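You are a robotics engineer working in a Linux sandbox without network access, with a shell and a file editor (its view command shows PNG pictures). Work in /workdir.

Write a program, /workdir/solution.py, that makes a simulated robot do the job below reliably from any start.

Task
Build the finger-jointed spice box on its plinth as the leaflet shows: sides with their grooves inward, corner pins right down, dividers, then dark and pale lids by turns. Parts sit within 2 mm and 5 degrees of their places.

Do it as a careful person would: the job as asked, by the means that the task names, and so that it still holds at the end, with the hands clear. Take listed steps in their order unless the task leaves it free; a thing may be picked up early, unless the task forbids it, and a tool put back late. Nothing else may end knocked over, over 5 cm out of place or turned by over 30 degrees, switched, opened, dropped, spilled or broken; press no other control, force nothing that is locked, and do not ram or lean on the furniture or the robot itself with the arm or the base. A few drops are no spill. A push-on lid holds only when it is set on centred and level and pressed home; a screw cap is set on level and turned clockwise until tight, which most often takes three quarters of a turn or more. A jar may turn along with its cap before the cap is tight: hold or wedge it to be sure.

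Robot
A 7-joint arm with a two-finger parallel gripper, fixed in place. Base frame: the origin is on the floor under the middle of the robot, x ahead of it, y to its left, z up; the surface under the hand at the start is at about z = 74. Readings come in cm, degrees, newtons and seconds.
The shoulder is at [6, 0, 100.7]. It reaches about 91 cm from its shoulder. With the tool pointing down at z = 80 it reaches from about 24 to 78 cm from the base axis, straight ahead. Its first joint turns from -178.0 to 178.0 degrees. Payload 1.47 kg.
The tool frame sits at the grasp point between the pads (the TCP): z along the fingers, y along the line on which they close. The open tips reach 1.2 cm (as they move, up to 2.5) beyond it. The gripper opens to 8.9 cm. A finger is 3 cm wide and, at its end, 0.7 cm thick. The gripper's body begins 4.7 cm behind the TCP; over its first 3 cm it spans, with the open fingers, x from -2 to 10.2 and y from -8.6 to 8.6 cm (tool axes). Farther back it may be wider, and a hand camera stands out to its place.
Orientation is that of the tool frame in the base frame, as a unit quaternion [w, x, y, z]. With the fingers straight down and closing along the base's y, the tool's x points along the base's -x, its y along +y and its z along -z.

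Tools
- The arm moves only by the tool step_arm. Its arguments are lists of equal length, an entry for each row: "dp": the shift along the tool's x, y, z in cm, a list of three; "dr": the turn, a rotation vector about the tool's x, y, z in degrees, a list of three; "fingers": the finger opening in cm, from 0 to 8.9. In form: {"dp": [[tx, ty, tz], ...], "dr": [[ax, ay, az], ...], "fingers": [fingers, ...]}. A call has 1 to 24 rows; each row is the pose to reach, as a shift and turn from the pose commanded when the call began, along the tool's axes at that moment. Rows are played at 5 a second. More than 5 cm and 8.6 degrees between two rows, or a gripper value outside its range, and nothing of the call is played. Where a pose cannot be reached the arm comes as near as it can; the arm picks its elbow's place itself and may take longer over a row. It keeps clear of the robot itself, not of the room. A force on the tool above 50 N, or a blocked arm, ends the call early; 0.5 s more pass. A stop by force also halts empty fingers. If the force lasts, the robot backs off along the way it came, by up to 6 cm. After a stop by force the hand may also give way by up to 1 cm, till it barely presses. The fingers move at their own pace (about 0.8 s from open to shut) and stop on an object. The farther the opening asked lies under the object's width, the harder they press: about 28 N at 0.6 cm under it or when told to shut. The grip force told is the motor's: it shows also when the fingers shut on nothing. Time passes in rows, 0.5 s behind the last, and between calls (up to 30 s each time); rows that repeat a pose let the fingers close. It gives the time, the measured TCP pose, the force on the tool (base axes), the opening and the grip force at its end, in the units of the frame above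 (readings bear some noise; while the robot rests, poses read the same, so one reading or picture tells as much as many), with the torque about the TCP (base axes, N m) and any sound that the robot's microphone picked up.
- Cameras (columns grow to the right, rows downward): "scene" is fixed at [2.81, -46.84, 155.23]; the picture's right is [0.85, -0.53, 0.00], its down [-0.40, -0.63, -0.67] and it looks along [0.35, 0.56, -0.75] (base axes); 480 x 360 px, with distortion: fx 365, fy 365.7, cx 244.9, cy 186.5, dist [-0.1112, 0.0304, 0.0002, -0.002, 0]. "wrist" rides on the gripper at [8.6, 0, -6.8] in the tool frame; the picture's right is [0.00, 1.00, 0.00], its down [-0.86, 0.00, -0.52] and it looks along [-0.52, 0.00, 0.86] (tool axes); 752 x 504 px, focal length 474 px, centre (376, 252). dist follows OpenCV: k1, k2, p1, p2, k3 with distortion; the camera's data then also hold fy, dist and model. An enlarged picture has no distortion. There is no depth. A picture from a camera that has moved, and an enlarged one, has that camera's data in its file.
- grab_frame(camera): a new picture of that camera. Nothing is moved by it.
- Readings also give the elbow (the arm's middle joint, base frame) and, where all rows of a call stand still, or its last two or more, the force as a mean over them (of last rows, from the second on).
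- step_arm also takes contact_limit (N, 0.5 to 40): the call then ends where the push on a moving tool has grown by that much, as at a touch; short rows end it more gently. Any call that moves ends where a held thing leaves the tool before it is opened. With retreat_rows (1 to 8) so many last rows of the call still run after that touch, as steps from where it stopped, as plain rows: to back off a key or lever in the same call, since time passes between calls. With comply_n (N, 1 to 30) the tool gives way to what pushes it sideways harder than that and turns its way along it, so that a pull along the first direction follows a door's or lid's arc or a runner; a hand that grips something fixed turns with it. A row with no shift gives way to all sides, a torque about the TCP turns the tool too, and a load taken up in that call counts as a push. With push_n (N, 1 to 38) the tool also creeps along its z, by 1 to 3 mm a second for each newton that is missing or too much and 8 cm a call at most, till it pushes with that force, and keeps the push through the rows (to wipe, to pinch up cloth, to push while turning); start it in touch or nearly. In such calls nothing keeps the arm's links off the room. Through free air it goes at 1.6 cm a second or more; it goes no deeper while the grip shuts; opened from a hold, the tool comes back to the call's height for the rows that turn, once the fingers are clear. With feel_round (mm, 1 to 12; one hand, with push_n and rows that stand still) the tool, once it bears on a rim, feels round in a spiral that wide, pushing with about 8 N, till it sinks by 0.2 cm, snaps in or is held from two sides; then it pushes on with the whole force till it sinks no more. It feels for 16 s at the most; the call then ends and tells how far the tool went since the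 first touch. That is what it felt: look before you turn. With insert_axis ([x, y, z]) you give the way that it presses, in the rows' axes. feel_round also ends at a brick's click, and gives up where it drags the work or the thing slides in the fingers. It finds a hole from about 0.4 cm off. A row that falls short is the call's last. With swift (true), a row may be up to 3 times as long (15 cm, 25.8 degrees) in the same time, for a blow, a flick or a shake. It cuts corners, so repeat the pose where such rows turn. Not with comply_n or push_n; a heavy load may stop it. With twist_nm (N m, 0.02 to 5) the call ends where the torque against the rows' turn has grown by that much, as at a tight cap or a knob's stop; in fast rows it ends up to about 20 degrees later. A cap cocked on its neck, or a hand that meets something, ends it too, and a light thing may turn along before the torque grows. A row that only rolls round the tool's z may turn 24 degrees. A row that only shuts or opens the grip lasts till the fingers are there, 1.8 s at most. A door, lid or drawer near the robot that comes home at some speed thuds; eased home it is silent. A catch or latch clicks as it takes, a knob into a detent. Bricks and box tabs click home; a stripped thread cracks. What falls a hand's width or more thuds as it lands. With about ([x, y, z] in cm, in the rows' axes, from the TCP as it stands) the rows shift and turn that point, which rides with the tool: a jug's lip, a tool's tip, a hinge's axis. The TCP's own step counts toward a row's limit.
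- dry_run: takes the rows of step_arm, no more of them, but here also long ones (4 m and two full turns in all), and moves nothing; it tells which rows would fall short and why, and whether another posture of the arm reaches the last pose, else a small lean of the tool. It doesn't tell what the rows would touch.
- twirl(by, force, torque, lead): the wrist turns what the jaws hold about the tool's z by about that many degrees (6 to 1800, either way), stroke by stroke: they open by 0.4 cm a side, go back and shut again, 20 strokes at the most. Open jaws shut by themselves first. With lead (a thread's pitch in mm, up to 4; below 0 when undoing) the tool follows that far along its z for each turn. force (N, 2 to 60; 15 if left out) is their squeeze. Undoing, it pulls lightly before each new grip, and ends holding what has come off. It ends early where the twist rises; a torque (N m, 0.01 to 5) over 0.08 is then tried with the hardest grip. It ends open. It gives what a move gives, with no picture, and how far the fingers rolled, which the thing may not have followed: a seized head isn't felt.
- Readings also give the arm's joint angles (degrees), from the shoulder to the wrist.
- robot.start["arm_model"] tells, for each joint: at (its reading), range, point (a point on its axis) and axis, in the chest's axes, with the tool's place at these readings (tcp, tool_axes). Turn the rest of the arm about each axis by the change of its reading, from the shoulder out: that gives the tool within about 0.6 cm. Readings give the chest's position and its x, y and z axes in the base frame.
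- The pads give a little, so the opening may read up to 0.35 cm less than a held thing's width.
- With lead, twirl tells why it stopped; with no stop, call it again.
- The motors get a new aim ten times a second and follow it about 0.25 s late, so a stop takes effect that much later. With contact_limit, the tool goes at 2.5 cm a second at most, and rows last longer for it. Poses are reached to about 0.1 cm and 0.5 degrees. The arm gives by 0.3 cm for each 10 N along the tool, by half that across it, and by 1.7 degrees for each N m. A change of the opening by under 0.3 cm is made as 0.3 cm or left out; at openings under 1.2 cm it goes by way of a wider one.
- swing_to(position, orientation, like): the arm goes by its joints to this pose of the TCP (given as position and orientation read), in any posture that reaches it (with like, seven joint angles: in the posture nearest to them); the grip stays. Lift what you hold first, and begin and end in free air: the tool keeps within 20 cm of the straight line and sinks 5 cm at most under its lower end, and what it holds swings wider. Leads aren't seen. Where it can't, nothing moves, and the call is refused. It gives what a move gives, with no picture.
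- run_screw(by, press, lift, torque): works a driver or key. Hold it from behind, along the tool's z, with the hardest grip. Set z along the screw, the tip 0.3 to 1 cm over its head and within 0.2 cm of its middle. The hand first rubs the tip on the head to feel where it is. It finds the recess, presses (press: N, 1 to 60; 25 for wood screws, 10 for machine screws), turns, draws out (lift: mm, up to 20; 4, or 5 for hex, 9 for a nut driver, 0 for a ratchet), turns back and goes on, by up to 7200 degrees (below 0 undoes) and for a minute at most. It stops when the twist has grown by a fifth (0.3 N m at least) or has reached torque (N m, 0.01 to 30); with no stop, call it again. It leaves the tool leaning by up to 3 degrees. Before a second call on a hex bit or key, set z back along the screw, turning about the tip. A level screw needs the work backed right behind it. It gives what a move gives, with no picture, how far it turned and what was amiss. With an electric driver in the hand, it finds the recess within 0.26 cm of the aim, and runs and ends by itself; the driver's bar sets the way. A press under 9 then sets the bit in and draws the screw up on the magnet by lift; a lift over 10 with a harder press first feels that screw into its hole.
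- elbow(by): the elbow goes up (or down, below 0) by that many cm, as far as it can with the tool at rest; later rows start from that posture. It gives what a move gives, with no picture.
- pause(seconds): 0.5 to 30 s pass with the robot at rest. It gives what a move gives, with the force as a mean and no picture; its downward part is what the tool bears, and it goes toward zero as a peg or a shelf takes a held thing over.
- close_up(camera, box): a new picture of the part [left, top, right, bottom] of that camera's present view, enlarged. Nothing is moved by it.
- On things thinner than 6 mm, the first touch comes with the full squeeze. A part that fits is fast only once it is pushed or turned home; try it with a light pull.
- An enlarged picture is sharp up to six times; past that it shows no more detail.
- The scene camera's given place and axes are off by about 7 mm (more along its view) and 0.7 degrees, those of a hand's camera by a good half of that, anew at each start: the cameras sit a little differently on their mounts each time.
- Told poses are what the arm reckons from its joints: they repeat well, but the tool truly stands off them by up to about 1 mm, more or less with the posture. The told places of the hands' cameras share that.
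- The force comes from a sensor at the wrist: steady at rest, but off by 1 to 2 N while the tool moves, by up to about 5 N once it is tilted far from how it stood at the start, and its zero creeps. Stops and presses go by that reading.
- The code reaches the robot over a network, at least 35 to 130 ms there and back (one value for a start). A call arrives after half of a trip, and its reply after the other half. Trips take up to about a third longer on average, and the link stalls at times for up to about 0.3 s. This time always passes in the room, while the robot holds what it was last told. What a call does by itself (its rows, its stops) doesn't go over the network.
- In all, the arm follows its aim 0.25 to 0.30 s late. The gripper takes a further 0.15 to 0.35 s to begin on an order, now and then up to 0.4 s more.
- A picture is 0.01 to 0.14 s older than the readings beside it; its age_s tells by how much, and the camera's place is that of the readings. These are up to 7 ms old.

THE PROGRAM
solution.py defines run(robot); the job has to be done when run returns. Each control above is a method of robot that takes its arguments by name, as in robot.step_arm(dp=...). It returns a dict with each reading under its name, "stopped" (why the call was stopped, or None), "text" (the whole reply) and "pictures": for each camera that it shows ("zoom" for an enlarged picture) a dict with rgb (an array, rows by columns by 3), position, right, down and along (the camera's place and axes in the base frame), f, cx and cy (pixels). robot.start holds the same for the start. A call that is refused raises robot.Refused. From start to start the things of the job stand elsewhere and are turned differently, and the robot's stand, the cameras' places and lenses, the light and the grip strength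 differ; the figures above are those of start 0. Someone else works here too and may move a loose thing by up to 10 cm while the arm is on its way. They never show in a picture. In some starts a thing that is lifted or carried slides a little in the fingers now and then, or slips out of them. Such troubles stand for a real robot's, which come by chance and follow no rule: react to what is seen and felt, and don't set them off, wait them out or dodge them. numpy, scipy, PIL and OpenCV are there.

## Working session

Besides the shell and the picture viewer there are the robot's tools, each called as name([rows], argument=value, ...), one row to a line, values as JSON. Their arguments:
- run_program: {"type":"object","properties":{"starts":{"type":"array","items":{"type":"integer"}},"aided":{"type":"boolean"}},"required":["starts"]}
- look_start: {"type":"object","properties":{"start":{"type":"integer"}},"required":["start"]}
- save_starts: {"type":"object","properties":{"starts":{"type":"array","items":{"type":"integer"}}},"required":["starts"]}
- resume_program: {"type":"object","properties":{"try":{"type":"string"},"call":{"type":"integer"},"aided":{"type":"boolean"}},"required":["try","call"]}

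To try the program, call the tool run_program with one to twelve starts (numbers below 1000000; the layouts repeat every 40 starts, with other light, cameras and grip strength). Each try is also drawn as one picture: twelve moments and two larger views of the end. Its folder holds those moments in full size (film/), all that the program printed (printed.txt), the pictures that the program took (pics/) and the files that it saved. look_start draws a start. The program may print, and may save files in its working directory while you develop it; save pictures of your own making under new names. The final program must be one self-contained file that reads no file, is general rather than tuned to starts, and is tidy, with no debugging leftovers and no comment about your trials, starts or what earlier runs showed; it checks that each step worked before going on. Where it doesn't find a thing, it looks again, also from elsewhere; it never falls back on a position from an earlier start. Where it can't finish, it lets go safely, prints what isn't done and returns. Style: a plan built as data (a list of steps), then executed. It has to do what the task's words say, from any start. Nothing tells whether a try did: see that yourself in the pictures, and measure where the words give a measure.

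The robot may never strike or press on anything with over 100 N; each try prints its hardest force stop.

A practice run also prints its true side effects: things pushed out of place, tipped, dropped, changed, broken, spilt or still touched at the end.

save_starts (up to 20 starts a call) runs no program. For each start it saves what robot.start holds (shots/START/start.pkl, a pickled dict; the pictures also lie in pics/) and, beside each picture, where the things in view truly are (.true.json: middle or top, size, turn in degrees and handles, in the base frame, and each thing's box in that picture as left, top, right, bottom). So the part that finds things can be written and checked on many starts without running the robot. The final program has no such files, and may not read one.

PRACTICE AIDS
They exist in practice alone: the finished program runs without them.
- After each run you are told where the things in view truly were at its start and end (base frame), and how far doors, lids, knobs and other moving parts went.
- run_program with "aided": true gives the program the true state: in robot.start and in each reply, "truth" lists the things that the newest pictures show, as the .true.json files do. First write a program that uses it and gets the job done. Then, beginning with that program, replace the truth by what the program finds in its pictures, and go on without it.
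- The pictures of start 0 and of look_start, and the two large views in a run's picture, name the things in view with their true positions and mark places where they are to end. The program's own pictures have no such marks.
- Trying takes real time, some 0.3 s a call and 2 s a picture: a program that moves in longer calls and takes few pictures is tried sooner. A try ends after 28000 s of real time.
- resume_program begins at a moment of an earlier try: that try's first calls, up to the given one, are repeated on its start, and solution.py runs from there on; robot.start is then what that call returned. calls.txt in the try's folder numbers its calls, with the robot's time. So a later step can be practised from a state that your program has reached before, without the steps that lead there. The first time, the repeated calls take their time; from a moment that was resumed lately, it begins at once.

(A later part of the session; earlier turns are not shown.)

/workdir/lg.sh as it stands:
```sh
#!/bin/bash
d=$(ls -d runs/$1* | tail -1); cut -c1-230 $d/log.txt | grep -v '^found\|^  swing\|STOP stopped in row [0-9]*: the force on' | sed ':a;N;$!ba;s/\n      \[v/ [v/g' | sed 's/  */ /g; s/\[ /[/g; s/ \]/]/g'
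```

```bash
cd /workdir; ./lg.sh 035_start72 | awk '/== left short/{f=1} f' | grep -v "(state\| box \|lined up" | cut -c1-190 | head -130
```

```text
== left short side 173.1
choice 3.6 True [43.14 48.9 74.28] [-0. -0. 92.5] grasp [0. 0. 6.22] [0. 180. 0.] 1.4 goal [11.45 0. 0.] [-0. 0. 90.]
 sight 0.95 [-0.07 0.01 0.01] [0.06 -0.07 -0.05] [v018]
 sight 0.98 [-0.01 0.01 0.02] [0.09 -0.03 0.02] [v019]
 gripped 1.41 21.9 [0.2 -0.2 0.2] [v020]
 hold 0.83 0.61 [-0.03 -0.03 0.02] [0.01 -0.19 -0.1]
 hold 0.89 0.67 [0. -0. 0.01] [0. -0.06 -0.05]
 hold 0.9 0.75 [-0. 0. -0.] [0. 0.01 -0.]
 ledge -0.016 [0.3 -0.3 0.5] aim-tool [0.02 -0.05 -0.03]
 slid [0.3 -0.2 0.] [-0.03 0.04 0.07]
 inspect [0.02 -0.08]1.0 [-0.01 0.]0.9 [0.01 -0.02]1.0 [v024]
== right short side 223.2
choice 0.2 True [37.47 48.66 74.31] [-0. -0. 92.4] grasp [-0. -0. 6.22] [180. -0. 0.] 1.4 goal [-11.45 0. 0.] [0. 0. -90.]
 sight 0.94 [-0.01 0.06 0.03] [0.06 -0.02 -0.01] [v025]
 sight 0.97 [-0.04 0. -0.05] [0.07 0.02 -0.06] [v026]
 gripped 1.41 21.9 [-0.3 -0.3 -0.1] [v027]
 STOP stopped in row 6: the held thing left th [0.2 -0.2 -0.2] 0.0
TROUBLE stopped in row 6: the held thing left the tool; the commanded pose is now the measured one
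== right short side 243.9
 examine short side [41.09 48.31 73.85] [v028]
 identify [(0.98, 0.65), (0.98, 0.65), (0.98, 0.65), (0.98, 0.65), (0.21, -0.21)]
 level 0.975 0.973 0.316
 inspect [0.02 -0.08]1.0 [-0.01 -0.01]1.0 [-0.01 -0.03]1.0 [v029]
choice 29.6 False [37.86 48.16 76.4] [68. 71.2 71.2] grasp [-1.38 1.95 3.] [84.9 35.2 35.2] 6.0 goal [37.66 42.71 80.9] [67.5 70.5 -67.6]
 sight 1.0 [-0.03 0.04 0.01] [0.03 -0.02 0.18] [v030]
 sight 0.97 [-0.02 -0.01 -0.02] [0.08 -0.05 0.09] [v031]
 gripped 6.02 22.0 [-1.1 -1. -0.1] [v032]
 put down 0 1.549 [0.2 0.5 -0.4] 6.02
 put down 0.1 1.549 [0.4 0.4 -0.6] 6.02
 put down -0.1 1.539 [0.2 0.5 -0.3] 6.02
 put down 0.2 1.519 [0.4 0.8 -0.6] 6.02
 put down -0.2 1.559 [0.6 0.6 -0.4] 6.02
 put down 0.3 1.529 [0.2 0.3 -0.3] 6.02
 put down -0.3 1.529 [0.1 0.6 -0.3] 6.02
 put down 0.4 1.519 [0.3 0.5 -0.5] 6.02
 put down -0.4 1.559 [0.3 0.5 -0.4] 6.02
 put down 0.55 0.189 [0.2 0.5 -0.4] 6.02
== right short side 385.3
 examine short side [37.51 39.82 73.85] [v033]
 identify [(0.92, 0.22), (0.92, 0.22), (0.92, 0.22), (0.92, 0.22), (0.92, 0.22)]
 level 0.921 0.922 0.138
 inspect [0.03 -0.09]1.0 [-0.01 -0.02]0.9 [-0. -0.03]1.0 [v034]
choice 13.0 True [37.66 42.74 80.9] [67.6 70.4 -67.6] grasp [-0.74 0. 6.57] [169.1 -0. 61.6] 1.4 goal [-11.45 0. 0.] [0. 0. -90.]
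 sight 0.79 [0. 0.05 0.22] [0.1 -0.02 0.03] [v035]
 sight 0.7 [0.02 0. -0.02] [0.12 -0.11 -0.03] [v036]
 gripped 1.41 22.4 [-1.4 -0.6 -0.3] [v037]
 hold 0.87 0.94 [-0.08 -0.01 -0.03] [-0.01 0.12 -0.04]
 hold 0.91 0.91 [-0. 0. 0.] [-0.01 0.02 -0.05]
 hold 0.93 0.95 [0.01 0. -0.] [-0.01 -0.03 -0.04]
 ledge 0.106 [-1. -1.5 1.3] aim-tool [-0.04 0.03 -0.03]
 slid [-0.7 -1.2 0.2] [0. 0.07 0.18]
 inspect [0.02 -0.08]1.0 [0.07 0.01]0.6 [0.11 -0.02]0.2 [-0.02 -0.07]1.0 [v041]
TROUBLE the near long side stands off its place
== near long side 512.4
 examine long side [48.17 21.71 73.85] [v042]
 identify [(0.29, 0.11), (0.64, 0.15), (0.58, 0.25), (0.67, 0.19), (0.74, 0.17)]
 level 0.744 0.689 1.306
 examine short side [51.06 27.68 73.85] [v043]
 identify [(0.89, 0.17), (0.57, 0.15), (0.45, -1.97), (0.82, 0.27), (0.85, 0.27)]
 level 0.852 0.853 0.039
 inspect [0.02 -0.08]1.0 [-0.01 -0.09]1.0 [v044]
choice 0.7 True [45.78 15.63 76.14] [-0.8 1.2 -89.9] grasp [0. 0. 6.22] [0. 180. 0.] 1.4 goal [0. 5.9 0.] [0. -0. 180.]
 sight 0.7 [0.17 -0.01 0.04] [0.03 -0.06 -0.01] [v045]
 sight 0.69 [-0.13 0.01 0.05] [0.06 -0.07 -0.02] [v046]
 gripped 1.41 21.0 [0. -0.5 -0.4] [v047]
 hold 0.58 0.54 [0. -0.01 -0.] [0. -0.01 -0.]
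 inspect [0.02 -0.06]0.8 [-0.19 0.09]0.6 [-0.03 -0.06]1.0 [v049]
TROUBLE the near long side stands off its place
== near long side 629.5
 examine short side [46.51 18.76 73.85] [v050]
 identify [(0.47, 0.3), (0.46, 0.3), (0.4, 0.27), (0.39, 0.26), (0.74, 0.29)]
 level 0.736 0.736 0.057
 examine long side [45.84 15.92 73.85] [v051]
 identify [(0.54, 0.13), (0.55, 0.21), (0.28, 0.05), (0.55, 0.18), (0.6, 0.25)]
 examine long side [45.84 15.13 77.17] [v052]
 identify [(0.57, 0.12), (0.55, 0.16), (0.51, 0.18), (0.55, 0.16), (0.58, 0.24)]
 examine long side [25.65 19.15 73.85] [v053]
 identify [(0.11, -0.23), (0.06, -0.22), (0.18, -0.22), (0.11, -2.26), (0.59, 0.15)]
 examine long side [46.98 15.39 73.85] [v054]
 identify [(0.56, 0.15), (0.39, 0.2), (0.52, 0.14), (0.57, 0.16), (0.59, 0.26)]
 examine long side [45.84 15.13 77.17] [v055]
 identify [(0.42, 0.19), (0.59, 0.15), (0.43, 0.12), (0.56, 0.21), (0.61, 0.27)]
 level 0.607 0.608 0.109
 inspect [0.03 -0.1]1.0 [-0.02 -0.1]1.0 [v056]
choice 0.7 True [45.88 15.26 76.17] [0. -0. -90.] grasp [0. 0. 6.22] [0. 180. 0.] 1.4 goal [0. 5.9 0.] [0. -0. 180.]
 sight 0.66 [0.07 -0.02 -0.] [0.02 -0.02 -0.07] [v057]
 sight 0.66 [-0.07 0. 0.06] [0.03 0.04 0.05] [v058]
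 gripped 1.41 21.5 [0.5 -1. -0.2] [v059]
 hold 0.51 0.42 [-0.01 -0. 0.02] [0. 0.06 0.08]
 inspect [0.03 -0.07]0.8 [-0.14 0.06]0.6 [0.01 -0.08]1.0 [v061]
== left short side 906.7
 examine short side [50.88 27.55 73.85] [v062]
 identify [(0.9, 0.19), (0.56, 0.27), (0.6, 0.22), (0.55, 0.28), (0.86, 0.28)]
 level 0.859 0.862 0.062
 inspect [-0.01 -0.07]1.0 [-0.21 0.07]0.6 [-0.05 -0.06]1.0 [v063]
TROUBLE the near long side stands off its place
== near long side 961.4
 examine long side [45.86 15.9 73.85] [v064]
 identify [(0.35, 0.19), (0.52, 0.22), (0.35, 0.17), (0.56, 0.13), (0.61, 0.25)]
 level 0.61 0.613 0.078
 inspect [0.03 -0.07]1.0 [-0.01 -0.06]1.0 [v065]
choice 0.7 True [45.87 15.25 76.2] [0. -0. -90.] grasp [0. 0. 6.22] [0. 180. 0.] 1.4 goal [0. 5.9 0.] [0. -0. 180.]
 sight 0.68 [0.05 -0.01 0.01] [0.02 -0.02 -0.09] [v066]
 sight 0.68 [-0.13 -0.01 0.09] [0.04 0.05 0.13] [v067]
 gripped 1.41 21.8 [0.2 -1.5 0.] [v068]
 hold 0.55 0.49 [0.01 0.01 -0.04] [-0. -0.08 0.]
 inspect [0.05 -0.08]0.9 [-0.05 0.07]0.6 [-0.01 -0.08]1.0 [v070]
TROUBLE the near long side stands off its place
== near long side 1042.7
 examine short side [46.49 18.76 73.85] [v071]
 identify [(0.42, 0.26), (0.47, 0.23), (0.49, 0.3), (0.42, 0.27), (0.75, 0.3)]
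 level 0.753 0.759 0.157
 examine long side [45.83 16. 73.85] [v072]
 identify [(0.51, 0.2), (0.52, 0.21), (0.52, 0.19), (0.54, 0.11), (0.6, 0.23)]
 level 0.603 0.602 0.248
 inspect [0. -0.11]1.0 [-0.04 -0.1]1.0 [v073]
choice 0.7 True [45.87 15.26 76.18] [0. -0. -89.8] grasp [0. 0. 6.22] [0. 180. 0.] 1.4 goal [0. 5.9 0.] [0. -0. 180.]
 sight 0.62 [0.07 -0.01 0.01] [0.02 -0.06 -0.05] [v074]
 sight 0.63 [-0.22 -0.02 0.08] [0.04 0.1 0.] [v075]
 gripped 1.41 21.7 [0.5 -1.5 0.1] [v076]
 hold 0.57 0.48 [-0.01 0.01 0.04] [-0. 0.1 0.04]
 inspect [0.01 -0.09]0.9 [-0.18 0.06]0.6 [-0.03 -0.08]1.0 [v078]
TROUBLE the near long side stands off its place
== near long side 1160.6
 examine short side [46.5 18.78 73.85] [v079]
 identify [(0.46, 0.22), (0.44, 0.29), (0.46, 0.23), (0.43, 0.32), (0.76, 0.29)]
 level 0.755 0.755 0.022
 examine long side [45.85 15.95 73.85] [v080]
 identify [(0.44, 0.16), (0.54, 0.2), (0.54, 0.21), (0.57, 0.15), (0.61, 0.24)]
 level 0.606 0.599 0.155
```

View /workdir/runs/035_start72/film.png

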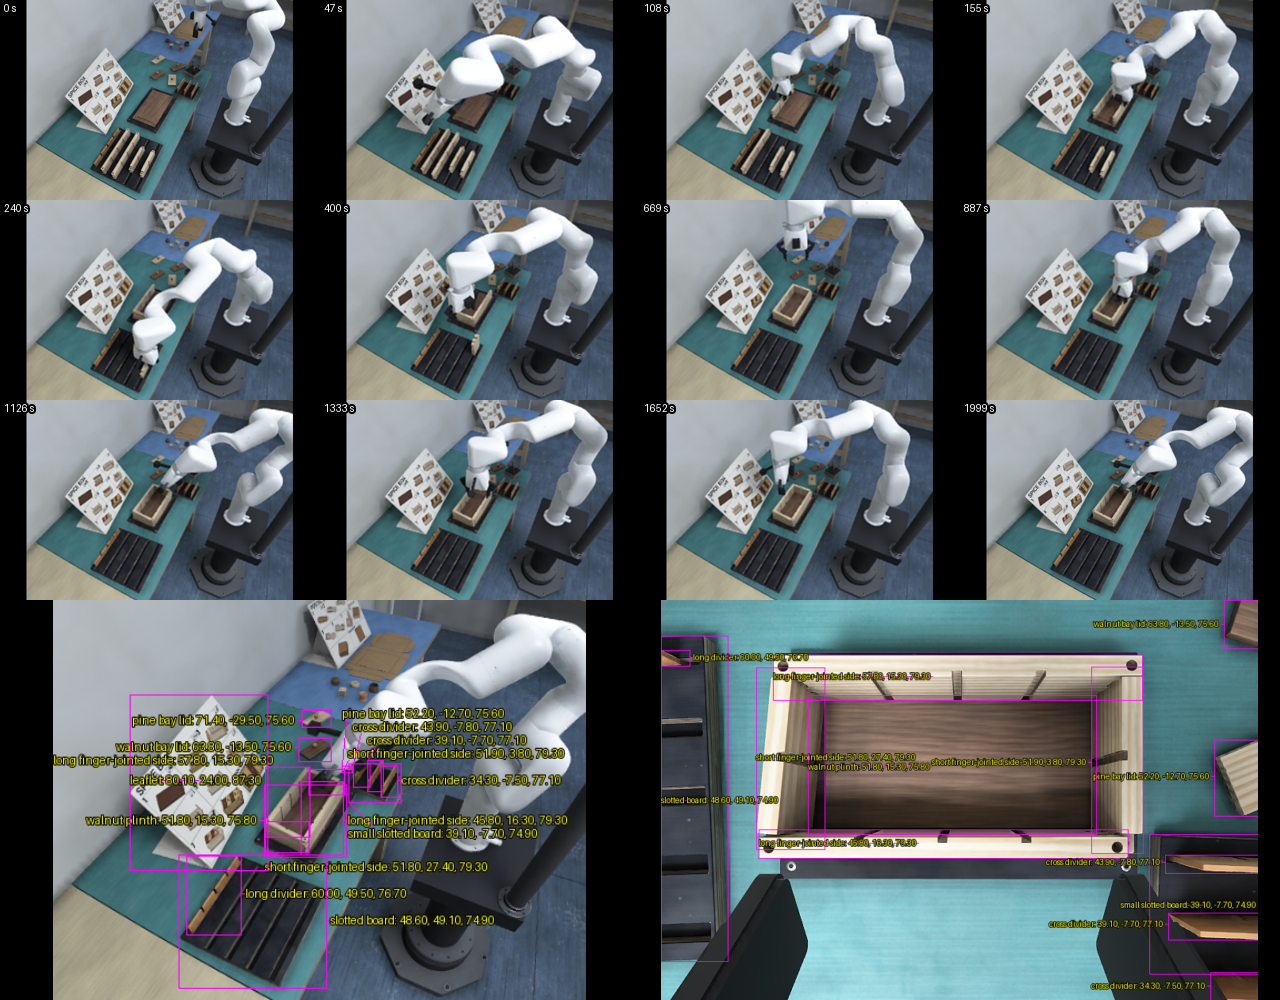

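```bash
cd /workdir && wc -l src/*.py && cat src/h_job.py
```

```text
   81 src/a_geom.py
  234 src/b_shapes.py
  254 src/c_fit.py
  230 src/d_find.py
  144 src/e_arm.py
  169 src/f_grasp.py
  242 src/g_survey.py
  470 src/h_job.py
 1824 total


# ---------------------------------------------------------------- doing it

NUDGES = [(0, 0, 0), (0, 0.09, 0), (0, -0.09, 0), (0.15, 0, 0), (-0.15, 0, 0), (0, 0, 0.6), (0, 0, -0.6), (0, 0, 0)]
SLACK = 0.12                # how far a side may stand out from its seat in the end
EASE = 0.04                 # the sides stand this far out, till the pins draw them in
REGRIP = 6.0                # the cost of putting a part down to take it anew
RUN_UP = 0.5                # how far behind a part a push begins
UNDER_HEAD = surface(block(0.4, 0.4, 0.0), 0.2) + (PIN_LENGTH - PIN_HEAD) * UP      # where a pin covers its bore
PATIENCE = 12               # how many troubles a step may bring


class Builder(Survey):
    def __init__(self, robot):
        super().__init__(robot)
        self.placed = {}                    # the part of each step that is done
        self.grasp = self.origin = None     # how the part in hand is held, and where it was taken
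        self.tried = []                     # the tool poses that this step has gone for

    # ------------------------------------------------------------ choosing

    def efforts(self, part, pose, grasps):
        """For each grasp, its effort on a part at this pose, and the twin of the pose at which that is least."""
        obstacles, poses = self.obstacles(part), twins(part.kind, pose)
        table = np.array([[grasp.effort(twin, obstacles) + 4 * sum(map((twin @ grasp.pose).is_near, self.tried))
                           for grasp in grasps] for twin in poses])
        return table.min(0), [poses[k] for k in table.argmin(0)]

    def free_stands(self, part):
        others, points = [other for other in self.loose if other is not part], surface(block(*part.shape.size), 0.4) + part.shape.middle
        return [stand for stand in self.stands[part.kind] if clearance(stand.pose(points), others) > 0.2]

    def upright_rests(self, part):
        return [stand.pose @ Pose.flat(0, 0, 0, yaw) for stand in self.free_stands(part) for yaw in (0, 180)]

    def rests(self, part):
        """The poses in which a part can be put down: upright in a stand, on end in a slot, or flat on the rack."""
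        kind, poses = part.kind, self.upright_rests(part)
        racks = sorted(self.stands["long side"] + self.stands["short side"], key=lambda stand: math.dist(stand.pose.p, SHOULDER))[1:3]
        if kind.endswith("lid"):
            poses += [pose for rack in racks for pose in on_end(kind, rack)]
        elif kind != "pin":
            poses += [pose for slot in self.free_stands(part) for pose in on_end(kind, slot)]
            poses += [pose for rack in racks for pose in laid_flat(kind, rack) if self.room_for(part, pose) > 0]
        return poses

    def room_for(self, part, pose, inset=0.0):
        """How far a part at that pose would be from the other things, once it is just off the ground."""
        core = part.shape.middle + block(*np.maximum(part.shape.size - 2 * inset, 0))
        return clearance(pose(surface(core, 0.4)) + 0.3 * UP, self.obstacles(part))

    def choose(self, step):
        """The next move for a step. A part that has strayed comes first, if it can be taken."""
        parts = [part for part in self.loose if part.kind == step.kind]
        if not parts:
            raise Trouble(f"no {step.kind} is to be seen")
        best = min((self.easiest(part, step) for part in parts),
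                   key=lambda move: (move.cost >= HOPELESS, bool(move.part.stand), move.cost))
        log("choice", round(best.cost, 1), best.final, ps(best.pose), "grasp", ps(best.grasp.pose), best.grasp.width, "goal", ps(best.goal))  #D
        return best

    def easiest(self, part, step):
        """The easiest move of this part: to its seat, or to a rest on the way there."""
        grasps, lift = seating_grasps(step.kind), max(HANDLING[step.kind].lowest, 0) * UP
        seating, seats = self.efforts(part, (self.home @ step.seat).shifted(lift), grasps)
        seating += [grasp.cost for grasp in grasps]
        costs, poses = self.efforts(part, part.pose, grasps)
        k = np.argmin(costs + seating)
        direct = Move(costs[k] + seating[k], part, poses[k], grasps[k], self.home.inv @ seats[k].shifted(-lift), True)
        rests = [] if direct.cost < (HOPELESS if part.stand else 2 * REGRIP) else self.rests(part)
        return min(direct, self.detour(part, rests, seating), key=lambda move: move.cost) if rests else direct

    def detour(self, part, rests, seating):
        """The first move of the easiest way by rests to a grasp that can seat the part."""
        grasps = all_grasps(part.kind)
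        costs, poses = zip(*(self.efforts(part, pose, grasps) for pose in [part.pose] + rests))
        hops = np.array(costs)[:, None] + np.array(costs[1:]) + [grasp.cost + REGRIP for grasp in grasps]
        left = np.array([(self.efforts(part, rest, seating_grasps(part.kind))[0] + seating).min() for rest in rests])
        for _ in range(2):
            left = np.minimum(left, (hops[1:].min(2) + left).min(1))
        total = hops[0] + left[:, None]
        rest, k = np.unravel_index(total.argmin(), total.shape)
        return Move(total[rest, k], part, poses[0][k], grasps[k], poses[1 + rest][k], False)

    # ------------------------------------------------------------ picking up and putting down

    def take(self, part, grasp):
        """Closes the fingers on a part, looking at it twice on the way."""
        arm, back = self.arm, Pose(-STAND_OFF * UP)
        arm.opening = grasp.width + 3.0
        self.travel(part.pose @ grasp.pose @ back @ Pose((-4, 0, 0)))
        arm.swing(arm.aim)
        views = [arm.look()]
        self.sight(part, views, (14, 8, 5, 3, 2))
        arm.opening = grasp.width + PLAY
        arm.move(self.raised(part.pose @ grasp.pose @ back))
        blocked = arm.feel(part.pose @ grasp.pose @ back, 0.5, 8.0)
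        arm.wait(0.5)
        if blocked or (not self.sight(part, views + [arm.look()], (4, 3, 2)) and part.stand):
            self.lose(part)
            raise Trouble(f"the {part.kind} is not where it was seen")
        arm.move(part.pose @ grasp.pose @ back)
        if part.stand:
            part.stand.pose = part.pose
        self.lose(part)
        if arm.feel(part.pose @ grasp.pose, 0.5, 4.0) and math.dist(arm.aim.p, part.pose(grasp.pose.p)) > 0.3:
            raise Trouble(f"the fingers met something at the {part.kind}")
        arm.grip(0.0)
        log("  gripped", arm.width, arm.state["grip_force"], arm.force)  #D
        if abs(arm.width - grasp.width) > 0.3:
            raise Trouble(f"the fingers missed the {part.kind}")
        view = arm.look()
        keep(view, "gripped", [part], self.scene)  #D
        shift, tilt = view.tool.offset_from(part.pose @ grasp.pose)
        self.hold = (grasp.pose @ Pose(shift * (1, 0, 1), turn(tilt * (0, 1, 0)))).inv       # the pads square it up
        self.part, self.grasp, self.origin, part.stand = self.lost.pop(), grasp, part.pose, None

    def let_go(self):
        """Opens the fingers and draws them back. The part counts as lost till it has been checked."""
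        arm, part = self.arm, self.part
        part.pose, self.part = arm.tool @ self.hold, None
        self.lose(part)
        arm.grip(self.grasp.width + PLAY)
        arm.move(arm.aim @ Pose(-STAND_OFF * UP), stride=1.5)

    def put_down(self, pose):
        """Lowers the part till it rests, feeling for the mouth of its stand. Returns whether it went in."""
        arm, lift = self.arm, 3.5
        across = pose.R[:, self.part.shape.size.argmin()] * (1, 1, 0)
        self.travel(pose @ self.hold.inv)
        for aside in (0, 0.1, -0.1, 0.2, -0.2, 0.3, -0.3, 0.4, -0.4, 0.55, -0.55):
            tool = (pose @ self.hold.inv).shifted(aside * across)
            arm.move(tool.shifted((lift + 0.4) * UP))
            arm.feel(tool.shifted(-0.8 * UP), 0.12, 2.5)
            lift = arm.tool.p[2] - tool.p[2]
            log("  put down", aside, lift, arm.force, arm.width)  #D
            if lift < 0.9:
                return True
        return False

    def put_back(self):
        """Frees the hand of a part that could not be put in, upright in a stand if it can."""
        def effort(pose):
            return self.grasp.effort(pose, self.obstacles()) + 5 * (pose is self.origin)

        self.put_down(min(self.upright_rests(self.part) + [self.origin], key=effort))
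        self.let_go()

    def pushers(self, part, way):
        """Poses of the shut fingers, in a part's frame, with their edges just behind it."""
        corners = part.pose(part.shape.corners)
        ahead = (corners - part.middle) @ way
        x, y, _ = part.middle + (ahead.min() - FINGER / 2 - RUN_UP) * way
        behind = part.pose.inv @ Pose.flat(x, y, corners[np.argsort(ahead)[:4], 2].mean() + 0.45, heading(way))
        return list(Ridge(behind, 0.0, 0.5).grasps(part.shape, range(-45, 46, 15), (0, 180), (0,)))

    def push_efforts(self, part, pose, pushers):
        obstacles = self.obstacles(part)
        return np.array([pusher.cost + pusher.effort(pose, obstacles, 6.0) + 15 * sum(map((part.pose @ pusher.pose).is_near, self.tried))
                         for pusher in pushers])

    def uprighting_pushes(self, part):
        """A board that leans on a rack stands up against it when its foot is pushed in. Yields cost, pusher and shift."""
        slope, foot = part.pose.R[:, 2] * np.sign(part.pose.R[2, 2]), part.pose(part.shape.corners)[:, 2].min()
        if part.kind.endswith(("side", "divider")) and 0.35 < slope[2] < 0.98 and foot < self.bench + 0.5:
            way = unit(slope * (1, 1, 0))
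            pushers = self.pushers(part, way)
            for cost, pusher in zip(self.push_efforts(part, part.pose, pushers), pushers):
                yield cost, pusher, way * (RUN_UP + RACK_TOP * (slope @ way) / slope[2])

    def sliding_pushes(self, part):
        """The pushes along or across a part that keep it among the other things. Yields cost, pusher and shift."""
        things = [body.pose(body.shape.corners) for body in self.scene if body not in self.fixtures]
        spread, room = self.home.inv(np.vstack(things)), min(self.room_for(part, part.pose, 0.6), 0) - 0.05
        for way in [unit(sign * axis * (1, 1, 0)) for axis in part.pose.R.T if abs(axis[2]) < 0.72 for sign in (1, -1)]:
            pushers, worst = self.pushers(part, way), 0
            for far in np.arange(0, 15.1, 1.5):
                there, middle = part.pose.shifted(far * way), self.home.inv(part.middle + far * way)
                worst = np.maximum(worst, self.push_efforts(part, there, pushers))
                outside = ((middle < spread.min(0)) | (middle > spread.max(0)))[:2].any()
                if worst.min(initial=HOPELESS) >= HOPELESS or outside or self.room_for(part, there, 0.6) < room:
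                    break
                if far > 2:
                    then = min(self.efforts(part, there, all_grasps(part.kind))[0].min(), 40)
                    yield worst.min() + far + then, pushers[worst.argmin()], (far + 2 * RUN_UP) * way

    def shove(self, part):
        """Pushes a part that cannot be taken as it lies, so that there is room for the fingers."""
        pushes = [] if part.stand else [*self.uprighting_pushes(part), *self.sliding_pushes(part)]
        cost, pusher, shift = min(pushes, key=lambda push: push[0], default=(HOPELESS, None, None))
        self.lose(part)
        if cost >= HOPELESS:
            raise Trouble(f"the {part.kind} cannot be taken as it lies")
        arm, tool = self.arm, part.pose @ pusher.pose
        log("  shove", cost, ps(tool), shift)  #D
        self.tried.append(tool)
        arm.opening = 0.0
        self.travel(tool)
        arm.swing(arm.aim)
        arm.move(tool.shifted(2.0 * UP))
        touched = arm.feel(tool.shifted(-0.3 * UP), 0.1, 2.5)
        arm.move(arm.aim.shifted(0.12 * UP) if touched else tool)
        log("  behind", arm.tool.p - tool.p, arm.force)  #D
        arm.feel(arm.aim.shifted(shift), 0.15, 4.0)
        log("  shoved", arm.tool.p - tool.p, arm.force)  #D
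        part.pose = part.pose.shifted((arm.tool.p - tool.p) * (1, 1, 0))
        arm.move(arm.aim.shifted(-unit(shift)), stride=0.2)
        self.rise()

    # ------------------------------------------------------------ putting in

    def measure_hold(self):
        """Measures the part in the fingers, which may have slid down, and the box in one picture."""
        view, part = self.arm.look(), self.part
        part.pose, freedom = view.tool @ self.hold, HANDLING[part.kind].freedom
        if freedom:
            pads = Pose.flat(*view.tool((0, 0, 1.5)), heading(view.tool.R[:, 1]) - 90)
            firm = refit(part, pads, freedom, [view], self.scene, (6, 3, 2))
            slid = refit(part, pads, freedom, [view], self.scene, (4, 2), HANDLING[part.kind].slips)
            part.pose = (slid if slid[0] > firm[0] + 0.15 else firm)[1]
            part.pose = refit(part, pads, freedom, [view], self.scene, (5, 3, 2))[1]
            if part.kind == "pin" and self.hold.R[2, 2] < -0.92:         # else its head hides its end
                part.pose = swung(part.pose, pads, view)
            log("  hold", round(firm[0], 2), round(slid[0], 2), *part.pose.offset_from(view.tool @ self.hold))  #D
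            self.hold = view.tool.inv @ part.pose
        self.plinth.put(self.home)
        fit({self.plinth: (0.08, 0.08, 0, 0, 0, 0.1)}, [view], self.scene + [part], (5, 3, 2))
        shift, tilt = self.plinth.pose.offset_from(self.home)
        log("  box", shift[:2], tilt[2])  #D
        keep(view, "hold", [part, self.plinth] + self.plinth.riders, self.scene)  #D
        self.plinth.put(self.home @ Pose(shift / 2, turn(tilt / 2)))      # the arm and the camera err about alike

    def tool_for(self, seat, lift=0.0):
        return (self.plinth.pose @ seat @ self.hold.inv).shifted(lift * UP)

    def height_over(self, seat):
        return self.arm.tool.p[2] - self.tool_for(seat).p[2]

    def lined_up(self, kind, seat):
        """The seat, shifted and turned as far as the parts that guide its two ends stand off theirs."""
        length, offsets = SHAPES[kind].size[0], np.zeros((2, 3))
        ends = seat(np.outer((0.5, -0.5), (length, 0, 0))) * (1, 1, 0) + HEIGHT * UP
        for offset, end, name in zip(offsets, ends, HANDLING[kind].guides):
            guide = min((step for step in self.placed if step.kind == name), key=lambda step: math.dist(step.seat.p, end))
            offset += seat.R.T @ ((self.plinth.pose.inv @ self.placed[guide].pose @ guide.seat.inv)(end) - end)
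        x, y, _ = offsets.mean(0)
        log("  lined up", *offsets)  #D
        return seat @ Pose.flat(x, y, 0, math.degrees((offsets[0, 1] - offsets[1, 1]) / length) * (kind != "pin"))

    def comes_down(self, place):
        """Lowers a side to the ledge, measuring it on the way. Returns whether nothing was in the way."""
        arm = self.arm
        self.travel(self.tool_for(place))
        for lift in (HEIGHT + 1.5, 1.5):
            self.measure_hold()
            arm.move(self.tool_for(place, self.height_over(place)))
            if arm.feel(self.tool_for(place, lift), 0.5):
                return False
        self.measure_hold()
        arm.feel(self.tool_for(place, -0.5), 0.1, 3.0)
        return self.height_over(place) < 1.2

    def slide_in(self, seat):
        """Stands a side on the edge of the ledge and slides it inward, its fingers between the others'."""
        arm = self.arm
        seat = seat @ Pose((seat.inv(self.lined_up(self.part.kind, seat).p)[0], -EASE, 0))
        if self.part.distance_from(self.home @ seat) < WALL + 1:
            self.measure_hold()
            arm.feel(self.tool_for(seat, self.height_over(seat)), 0.12, 8.0)
            return
        gap = WALL + 0.22 if any(step.kind != self.part.kind for step in self.placed) else WALL / 2
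        for farther in (0.0, 0.15, 0.4):
            outside = seat @ Pose((0, -gap - farther, 0))
            if self.comes_down(outside):
                break
        else:
            raise Trouble("the side met something on its way down")
        felt = self.height_over(outside) - 0.08
        lift = felt if felt > -0.07 else 0.03           # else it has slipped off the edge, and sight has to do
        log("  ledge", felt, arm.force, "aim-tool", arm.aim.p - arm.tool.p)  #D
        arm.move(self.tool_for(outside, lift))
        arm.feel(self.tool_for(seat, lift), 0.12, 8.0)
        log("  slid", arm.force, arm.tool.p - self.tool_for(seat).p)  #D
        if np.linalg.norm(arm.tool.p - self.tool_for(seat, lift).p) > 0.3:
            arm.move(self.tool_for(outside, lift + 0.1), stride=0.4)
            raise Trouble("the side does not slide in")

    def enters(self, mouth, handling):
        """Lowers the part a little way in. Returns whether it went in freely."""
        arm, lifts = self.arm, handling.entry + np.linspace(1.2, -1.0, handling.probes + 1)
        arm.move(self.tool_for(mouth, lifts[0]))
        free = arm.force[2]
        return not any(arm.feel(self.tool_for(mouth, lift), 0.12, max(handling.touch, 3.5)) or arm.force[2] - free > handling.touch
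                       for lift in lifts[1:])

    def lower_in(self, seat):
        """Enters a part where the sides truly stand, and lowers it toward the place where it belongs."""
        arm, handling = self.arm, HANDLING[self.part.kind]
        mouth, near = self.lined_up(self.part.kind, seat), max(min(handling.entry - 1.0, 1.2), handling.lowest)
        self.travel(self.tool_for(mouth))
        for x, y, yaw in NUDGES:
            top, foot = (pose @ Pose.flat(x, y, 0, yaw) for pose in (mouth, seat))
            arm.move(self.tool_for(top, handling.entry + 1.8), stride=2.0)
            self.measure_hold()
            if self.enters(top, handling) and not arm.feel(self.tool_for(foot, near), 0.25, max(handling.touch, 8.0)):
                arm.feel(self.tool_for(foot, handling.lowest), 0.1, max(handling.touch, 3.0))
            log("  lowered", (x, y, yaw), self.height_over(seat), arm.force, arm.state["wrist_torque"], "aim-tool", arm.aim.p - arm.tool.p)  #D
            if self.height_over(seat) < handling.home:
                return
        raise Trouble(f"the {self.part.kind} does not go in")

    def pressed_home(self, part):
        """Presses on a part with the shut fingers, hard only if need be. Returns whether it is then right down."""
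        arm, handling = self.arm, HANDLING[part.kind]
        tool = Pose(part.pose(part.shape.size * UP) + finger_tip(0) * UP, pointing(heading(arm.aim.R[:, 1]) - 90))
        over = tool.shifted(UP * (max(handling.lowest, 0) + 1.3))
        arm.move(arm.aim.shifted(UP * max(over.p[2] - arm.aim.p[2], 0)), over)
        arm.grip(0.0)
        for limit in (2.5, 6.0, 14.0):
            touched = arm.feel(tool.shifted(handling.pressed * UP), 0.1, limit)
            height = arm.tool.p[2] - tool.p[2]
            log("  pressed", limit, touched, arm.aim.p[2] - tool.p[2], height, arm.force)  #D
            if not touched or height < 0.13:
                break
        return -0.4 < height < 0.21

    @property
    def sides(self):
        return {step: part for step, part in self.placed.items() if step.kind.endswith("side")}

    def inspect(self):
        """Measures where the sides truly stand. An unpinned one that is off its seat, or a pin beside its bore, is done again."""
        sides = self.sides
        if not sides:
            return
        view = self.view_from_above()
        self.plinth.put(self.datum)
        for side in reversed(sides.values()):
            side.pose = refit(side, side.pose, (0.5, 0.5, 0, 0, 0, 2), [view], self.scene, (8, 5, 3, 2))[1]
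        support = fit({side: (0.1, 0.1, 0, 0, 0, 0.3) for side in sides.values()}, [view], self.scene, (3, 2))
        log("  inspect", *[f"{(self.datum.inv(sides[s].pose.p) - s.seat.p)[:2]}{support[sides[s]]:.1f}" for s in PLAN if s in sides])  #D
        keep(view, "inspect", [self.plinth] + self.plinth.riders, self.scene)  #D
        amiss = [step for step, side in sides.items() if len(sides) == len(self.placed)
                 and (support[side] < 0.6 or side.distance_from(self.datum @ step.seat) > 0.35)]
        amiss += [step for step, part in self.placed.items() if step.kind == "pin" and not view.has("brass", part.pose(UNDER_HEAD))]
        for step in amiss:
            self.lose(self.placed.pop(step))
        if amiss:
            raise Trouble(f"the {amiss[0].name} stands off its place")

    def square_up(self):
        """Where the work has spread the sides, pushes them back, low down, with the edge of the shut fingers."""
        arm = self.arm
        for _ in range(6):
            inward = {step: (self.datum @ step.seat).inv(side.pose.p)[1] for step, side in self.sides.items()}
            step = min(inward, key=inward.get)
            if inward[step] > -SLACK:
                return
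            seat = self.home @ step.seat
            place = seat((0, -(WALL + FINGER) / 2 + 0.03, 2.2 + finger_tip(0)))
            tool = min((Pose(place, pointing(seat.yaw + yaw)) for yaw in (90, -90)), key=lambda pose: abs(bearing(pose) - 180))
            beside, arm.opening = tool.shifted(-0.8 * seat.R[:, 1]), 0.0
            self.travel(beside)
            if not arm.feel(beside, 0.5, 4.0):
                arm.feel(tool, 0.08, 6.0)
                log("  pushed", step.name, arm.tool.p - tool.p, arm.force)  #D
                arm.move(beside)
            self.rise()
            self.inspect()

    # ------------------------------------------------------------ the steps

    def advance(self, step):
        """Moves a part for this step once: to its seat, or to a rest where it can be taken better."""
        if self.part:
            self.put_back()
        if self.lost:
            while self.lost:
                self.find_again(self.lost[0])
            self.inspect()
        if step.squared:
            self.square_up()
        self.search([step.kind])
        move = self.choose(step)
        if move.cost >= HOPELESS:
            self.shove(move.part)
            return
        part, goal = move.part, self.home @ move.goal if move.final else move.goal
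        part.pose = move.pose
        self.tried += [move.pose @ move.grasp.pose, goal @ move.grasp.pose]
        self.take(part, move.grasp)
        if not move.final:
            if not self.put_down(goal):
                raise Trouble(f"the {step.kind} does not go into its stand")
            self.let_go()
            return
        getattr(self, step.method)(move.goal)
        self.let_go()
        part.pose = self.plinth.pose @ step.seat
        if step.method == "lower_in" and not self.pressed_home(part):
            raise Trouble(f"the {step.kind} is not right down")
        self.placed[step] = part
        self.plinth.riders.append(self.lost.pop())
        self.tried.clear()
        for stray in [other for other in self.loose if not other.stand]:        # it may have leant on this one
            self.lose(stray)
        self.inspect()

    def recover(self):
        """Gets clear after a trouble. A part that has left the fingers is likeliest to be right under them."""
        arm, part = self.arm, self.part
        arm.wait(1.5)
        if part and arm.width < self.grasp.width - 0.3:
            log("DROPPED", part.kind, arm.tool.p, "in box frame", self.home.inv(arm.tool.p))  #D
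            pose = arm.tool @ self.hold
            part.pose, self.part = pose.shifted(UP * (self.bench + 0.4 - pose(part.shape.corners)[:, 2].min())), None
            self.lose(part)
            del self.tried[-2:]
        elif not part and arm.opening == 0:
            arm.grip(arm.width + PLAY)
        self.rise()

    @property
    def undone(self):
        return [step for step in PLAN if step not in self.placed]

    def build(self):
        """Works through the plan, taking a step up again after a trouble."""
        moves = Counter()
        while self.undone:
            step = self.undone[0]
            log("==", step.name, self.arm.state["t"])  #D
            dump(self)  #D
            moves[step] += 1
            if moves[step] > PATIENCE:
                raise Trouble(f"{step.name}: given up")
            try:
                self.advance(step)
            except Trouble as trouble:
                print(f"{step.name}: {trouble}")
                log("TROUBLE", trouble)  #D
                with suppress(Trouble):
                    self.recover()

    def withdraw(self):
        """Frees the hand and takes it clear. A part that cannot be put back is set down where it is."""
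        with suppress(Trouble):
            if self.part:
                self.put_back()
        with suppress(Trouble):
            if self.part:
                self.arm.feel(self.arm.aim.shifted(-25 * UP), 0.3, 3.0)
                self.let_go()
            if self.plinth:
                self.rise()


def run(robot):
    builder = Builder(robot)
    try:
        builder.calibrate()
        builder.search(HANDLING)
        builder.build()
        builder.square_up()
    except Trouble as trouble:
        print(trouble)
    builder.withdraw()
    undone = ", ".join(step.name for step in builder.undone)
    print(f"not done: {undone}" if undone else "the box is built")
```

```bash
cd /workdir && cat src/g_survey.py
```

```text
# ---------------------------------------------------------------- the plan

@dataclass(eq=False)
class Step:
    name: str
    kind: str
    seat: Pose              # in the plinth's frame: x to the robot's left, y toward the robot
    method: str             # the method of Builder that puts the part there
    squared: bool = False   # whether the sides have to stand square before it


PLAN = [
    Step("far long side", "long side", Pose.flat(0, -CORNER[1], 0, 0), "slide_in"),
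    Step("near long side", "long side", Pose.flat(0, CORNER[1], 0, 180), "slide_in"),
    Step("left short side", "short side", Pose.flat(CORNER[0], 0, 0, 90), "slide_in"),
    Step("right short side", "short side", Pose.flat(-CORNER[0], 0, 0, -90), "slide_in"),
    *(Step(f"corner pin {n}", "pin", Pose.flat(x, y, HEIGHT + PIN_HEAD - PIN_LENGTH), "lower_in", squared=True)
      for n, (x, y) in enumerate(CORNERS, 1)),
    Step("long divider", "long divider", Pose.flat(0, 0, FLOOR), "lower_in"),
    *(Step(f"cross divider {n}", "cross divider", Pose.flat(x, 0, FLOOR, 90), "lower_in")
      for n, x in enumerate((0.0, BAY, -BAY), 1)),
    *(Step(f"{kind} on bay {n}", kind, Pose.flat((2.5 - n) * BAY, 0, HEIGHT - LID_PLUG, 90), "lower_in")
      for n, kind in enumerate(("dark lid", "pale lid") * 2, 1)),
]


# ---------------------------------------------------------------- knowing where things are

OVERVIEW, CLOSE = 48.0, 30.0        # how far off the camera is to search and to measure
HEADROOM = 2.0                      # how high things are carried over others
SEARCH_PLACES = [(34, 0), (-28, 4), (-28, -12), (-20, 12), (34, 8), (-38, -18), (0, 4), (24, -10), (-42, 4), (44, -4)]


class Survey:
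    """What is known of the workplace, and the looking that keeps it true."""

    def __init__(self, robot):
        self.arm = Arm(robot)
        self.bench = 74.0
        self.plinth = None                  # its riders are the parts in the box
        self.home = self.datum = None       # the plinth's pose, and what that reads as from straight above
        self.fixtures = [Body("robot", Pose(SHOULDER))]
        self.stands = {kind: [] for kind in HANDLING}
        self.loose = []                     # the parts that are waiting, where they were seen
        self.lost = []                      # the parts that have to be found again, where they are likeliest
        self.part = self.hold = None        # the part in hand, and its pose in the tool's frame

    @property
    def scene(self):
        stands = [stand for each in self.stands.values() for stand in each if stand.kind != "mat"]
        return [self.plinth] + self.plinth.riders + self.fixtures + stands + self.loose

    def obstacles(self, but=None):
        return [body for body in self.scene if body is not but] + [Body("bench", Pose(self.bench * UP))]

    # ------------------------------------------------------------ moving about

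    def raised(self, tool):
        """The tool's pose, lifted till the hand and what it holds are over all parts."""
        tops = [body.pose(body.shape.corners)[:, 2].max() for body in self.loose + self.lost + self.plinth.riders]
        points = np.vstack(hand_points(WIDE_OPEN / 2) + ((self.hold(self.part.shape.corners),) if self.part else ()))
        lift = max(tops + [self.bench + 9.5]) + HEADROOM - tool(points)[:, 2].min()
        return within_reach(tool.shifted(UP * max(lift, 0)), 0.5)

    def rise(self):
        pose = self.raised(self.arm.aim)
        if pose.p[2] > self.arm.aim.p[2] + 0.1:
            self.arm.move(pose, stride=3.0)

    def travel(self, goal):
        """Goes to the nearest free pose over goal, passing in front of the leaflet."""
        def in_front(pose):
            return [pose.shifted(-self.home.R[:, 1] * y) for y in [self.home.inv(pose.p)[1]] if y < -2]

        def go():
            self.rise()
            end = self.raised(goal)
            self.arm.play([self.raised(pose) for pose in self.arm.route([*in_front(self.arm.aim), *in_front(end), end], 4.2)])

        try:
            go()
        except OutOfReach:
            self.unwind()
            go()

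    def unwind(self):
        """Draws the hand up and in, and swings the arm back into its usual posture."""
        arm = self.arm
        log("  UNWIND", arm.state["joint angles"])  #D
        with suppress(OutOfReach):
            arm.move(arm.aim.shifted(8 * (UP + unit(SHOULDER - arm.aim.p))))
        upright = Pose(arm.aim.p, pointing(heading(SHOULDER - arm.aim.p)))
        arm.swing(within_reach(self.raised(upright).shifted(6 * UP), 3))

    def viewpoint(self, at, distance, yaw, lean=PLUMB):
        """The tool pose from which the camera looks at a point."""
        seat, axes = self.arm.seat, pointing(yaw, lean)
        return Pose(at - axes @ (seat.p + distance * seat.R[:, 2]), axes)

    def overview(self, at, yaw):
        arm = self.arm
        arm.opening = WIDE_OPEN
        with suppress(OutOfReach):
            arm.move(within_reach(arm.aim.shifted(UP * max(self.bench + OVERVIEW - 11 - arm.aim.p[2], 0)), 2))
        arm.swing(within_reach(self.viewpoint((at[0], at[1], self.bench), OVERVIEW, yaw), 3))
        return arm.look()

    def view_from_above(self):
        """A view of the box that is always taken in the same posture."""
        pose = self.viewpoint(self.home((0, 2.8, HEIGHT)), 25, self.home.yaw + 90)
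        self.arm.opening = WIDE_OPEN
        self.travel(pose)
        self.arm.swing(pose)
        return self.arm.look()

    def views_around(self, at):
        """Three views of a point, from directions that are as far apart as the room allows."""
        poses = [self.viewpoint(at, CLOSE, yaw, lean) for yaw in range(0, 360, 20) for lean in (0, -15, -45, -60)]
        hand, obstacles = Grasp(Pose(), WIDE_OPEN - PLAY, 0), self.obstacles()
        costs = np.array([hand.effort(pose, obstacles, 0) for pose in poses])
        ways, chosen = np.array([pose.R @ self.arm.seat.R[:, 2] for pose in poses]), [-UP]
        views = []
        for _ in range(3):
            best = np.argmax(np.linalg.norm(ways[:, None] - chosen, axis=2).min(1) - costs / 40)
            if costs[best] < HOPELESS:
                chosen.append(ways[best])
                with suppress(OutOfReach):
                    self.travel(poses[best])
                    self.arm.swing(self.arm.aim)
                views.append(self.arm.look())
        return views

    # ------------------------------------------------------------ the plinth and the leaflet

    def find_plinth(self):
        self.arm.look()
        for azimuth in (35, 0, 70, -35, 105, -70):
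            view = self.overview(SHOULDER + turn((0, 0, azimuth)) @ (46, 0, 0), azimuth + 180)
            for hint in spot(view, self.bench + LEDGE, LOOKS["plinth"][0].patches, np.arange(0, 180, 6), 1):
                view = self.overview(hint.p, heading(SHOULDER - hint.p))
                for plinth in sightings("plinth", view, self.bench, [], 1):
                    plinth.pose = plinth.pose @ Pose.flat(0, 0, 0, 180 * (plinth.pose.inv(SHOULDER)[1] < 0))
                    self.plinth = plinth
                    return view
        raise Trouble("the plinth is nowhere to be seen")

    def find_leaflet(self):
        plinth = self.plinth.pose
        for aside in (0, 12, -12):
            view = self.overview(plinth((aside, -12, 0)), plinth.yaw + 90)
            for pose in spot(view, self.bench, LEAFLET_FOOT, plinth.yaw + np.arange(-24, 25, 2), 1):
                self.fixtures[1:] = [Body("leaflet", pose)]
                return view
        raise Trouble("the leaflet is nowhere to be seen")

    def calibrate(self):
        """Measures the plinth from all round, and with it how the camera truly sits on the hand."""
        for farther in (0, 3, 6):
            self.arm.mount.pose = Pose()
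            views = [self.find_plinth(), self.find_leaflet()]
            plinth = self.plinth.pose
            for yaw, lean, distance in ((90, PLUMB, 26), (0, 0, 26), (180, 0, 26), (180, PLUMB, 26), (90, -5, 24)):
                self.arm.move(within_reach(self.viewpoint(plinth.p, distance + farther, plinth.yaw + yaw, lean), 0.5))
                views.append(self.arm.look())
            support = fit_mount(self.arm.mount, self.plinth, views)
            log("calibrated", ps(self.plinth.pose), ps(self.arm.mount.pose), support)  #D
            if support > 0.8:
                break
        else:
            raise Trouble("the plinth could not be measured")
        self.home, self.bench = self.plinth.pose, self.plinth.pose.p[2] - LEDGE
        fit({self.plinth: (0.2, 0.2, 0.2, 0, 0, 0.3)}, [self.view_from_above()], (), (5, 3, 2, 2))
        self.datum = self.plinth.pose

    # ------------------------------------------------------------ the parts

    def wanted(self):
        """How many parts of each kind are yet to be found."""
        return Counter(step.kind for step in PLAN) - Counter(body.kind for body in self.loose + self.plinth.riders)

    def search(self, kinds):
        """Looks over the bench till all parts of these kinds are found: first as they stand, then in any attitude."""
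        for thorough, (x, y) in itertools.product((False, True), SEARCH_PLACES):
            if not any(self.wanted()[kind] for kind in kinds):
                break
            view = self.overview(self.home((x, y, 0)), self.home.yaw + 90)
            keep(view, "search", [], self.scene)  #D
            for kind, count in self.wanted().items():
                if thorough:
                    self.examine(kind, view, view.camera.p)
                    continue
                for part in sightings(kind, view, self.bench, self.scene, count):
                    if kind.endswith("side"):
                        face_grooves(part, view)
                    self.loose.append(part)
                    self.stands[kind].append(part.stand)
                    log("found", part.kind, part.pose.p, round(part.pose.yaw, 1))  #D

    def find_again(self, part):
        """Looks for a part round the place where it was last. It is forgotten if it is not there."""
        for aside in ((0, 0, 0), (8, 8, 0), (-8, 8, 0)):
            at = part.middle + self.home.R @ aside
            if self.examine(part.kind, self.overview(at, heading(SHOULDER - at)), part.middle, part.pose):
                break
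        self.lost.remove(part)

    def examine(self, kind, top, near, likely=None):
        """Looks all round the patches of a part's colour in the view top, till one proves to be the part."""
        shape = SHAPES[kind]
        material, least = shape.box_material[0], 0.3 if kind == "pin" else 2.0
        clue = Clues(top, material, self.scene)
        lines = list(zip(clue.patches(self.bench, least), clue.patches(self.bench + 9, least)))
        lines = sorted(lines, key=lambda line: np.linalg.norm(line[0] - near))[:2]
        if likely:
            lines.insert(bool(lines and np.linalg.norm((lines[0][0] - near)[:2]) < 12), (near - 2 * UP, near + 6 * UP))
        for low, high in lines:
            at = 0.75 * low + 0.25 * high
            views = [top] + self.views_around(at + UP * max(near[2] - at[2], 0) * bool(likely))
            keep_all(views, "examine", kind, (low, high), likely, self)  #D
            part = identify(kind, views, self.scene, Body("bench", Pose(self.bench * UP)), (low, high), likely)
            if part:
                log("found again", kind, ps(part.pose))  #D
                self.loose.append(part)
                return True
        return False

    def sight(self, part, views, reaches):
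        """Measures a loose part anew. Returns whether it is still there."""
        support, pose = refit(part, Pose(part.middle), (0.3, 0.3, 0.1, 0.3, 0.3, 1), views, self.scene, reaches)
        log("  sight", round(support, 2), *pose.offset_from(part.pose))  #D
        if support > PROOF.get(part.kind, 0.65):
            part.pose = pose
        keep(views[-1], "sight", [part], self.scene)  #D
        return part.pose is pose

    def lose(self, part):
        for group in (self.loose, self.plinth.riders):
            if part in group:
                group.remove(part)
        self.lost.append(part)
```

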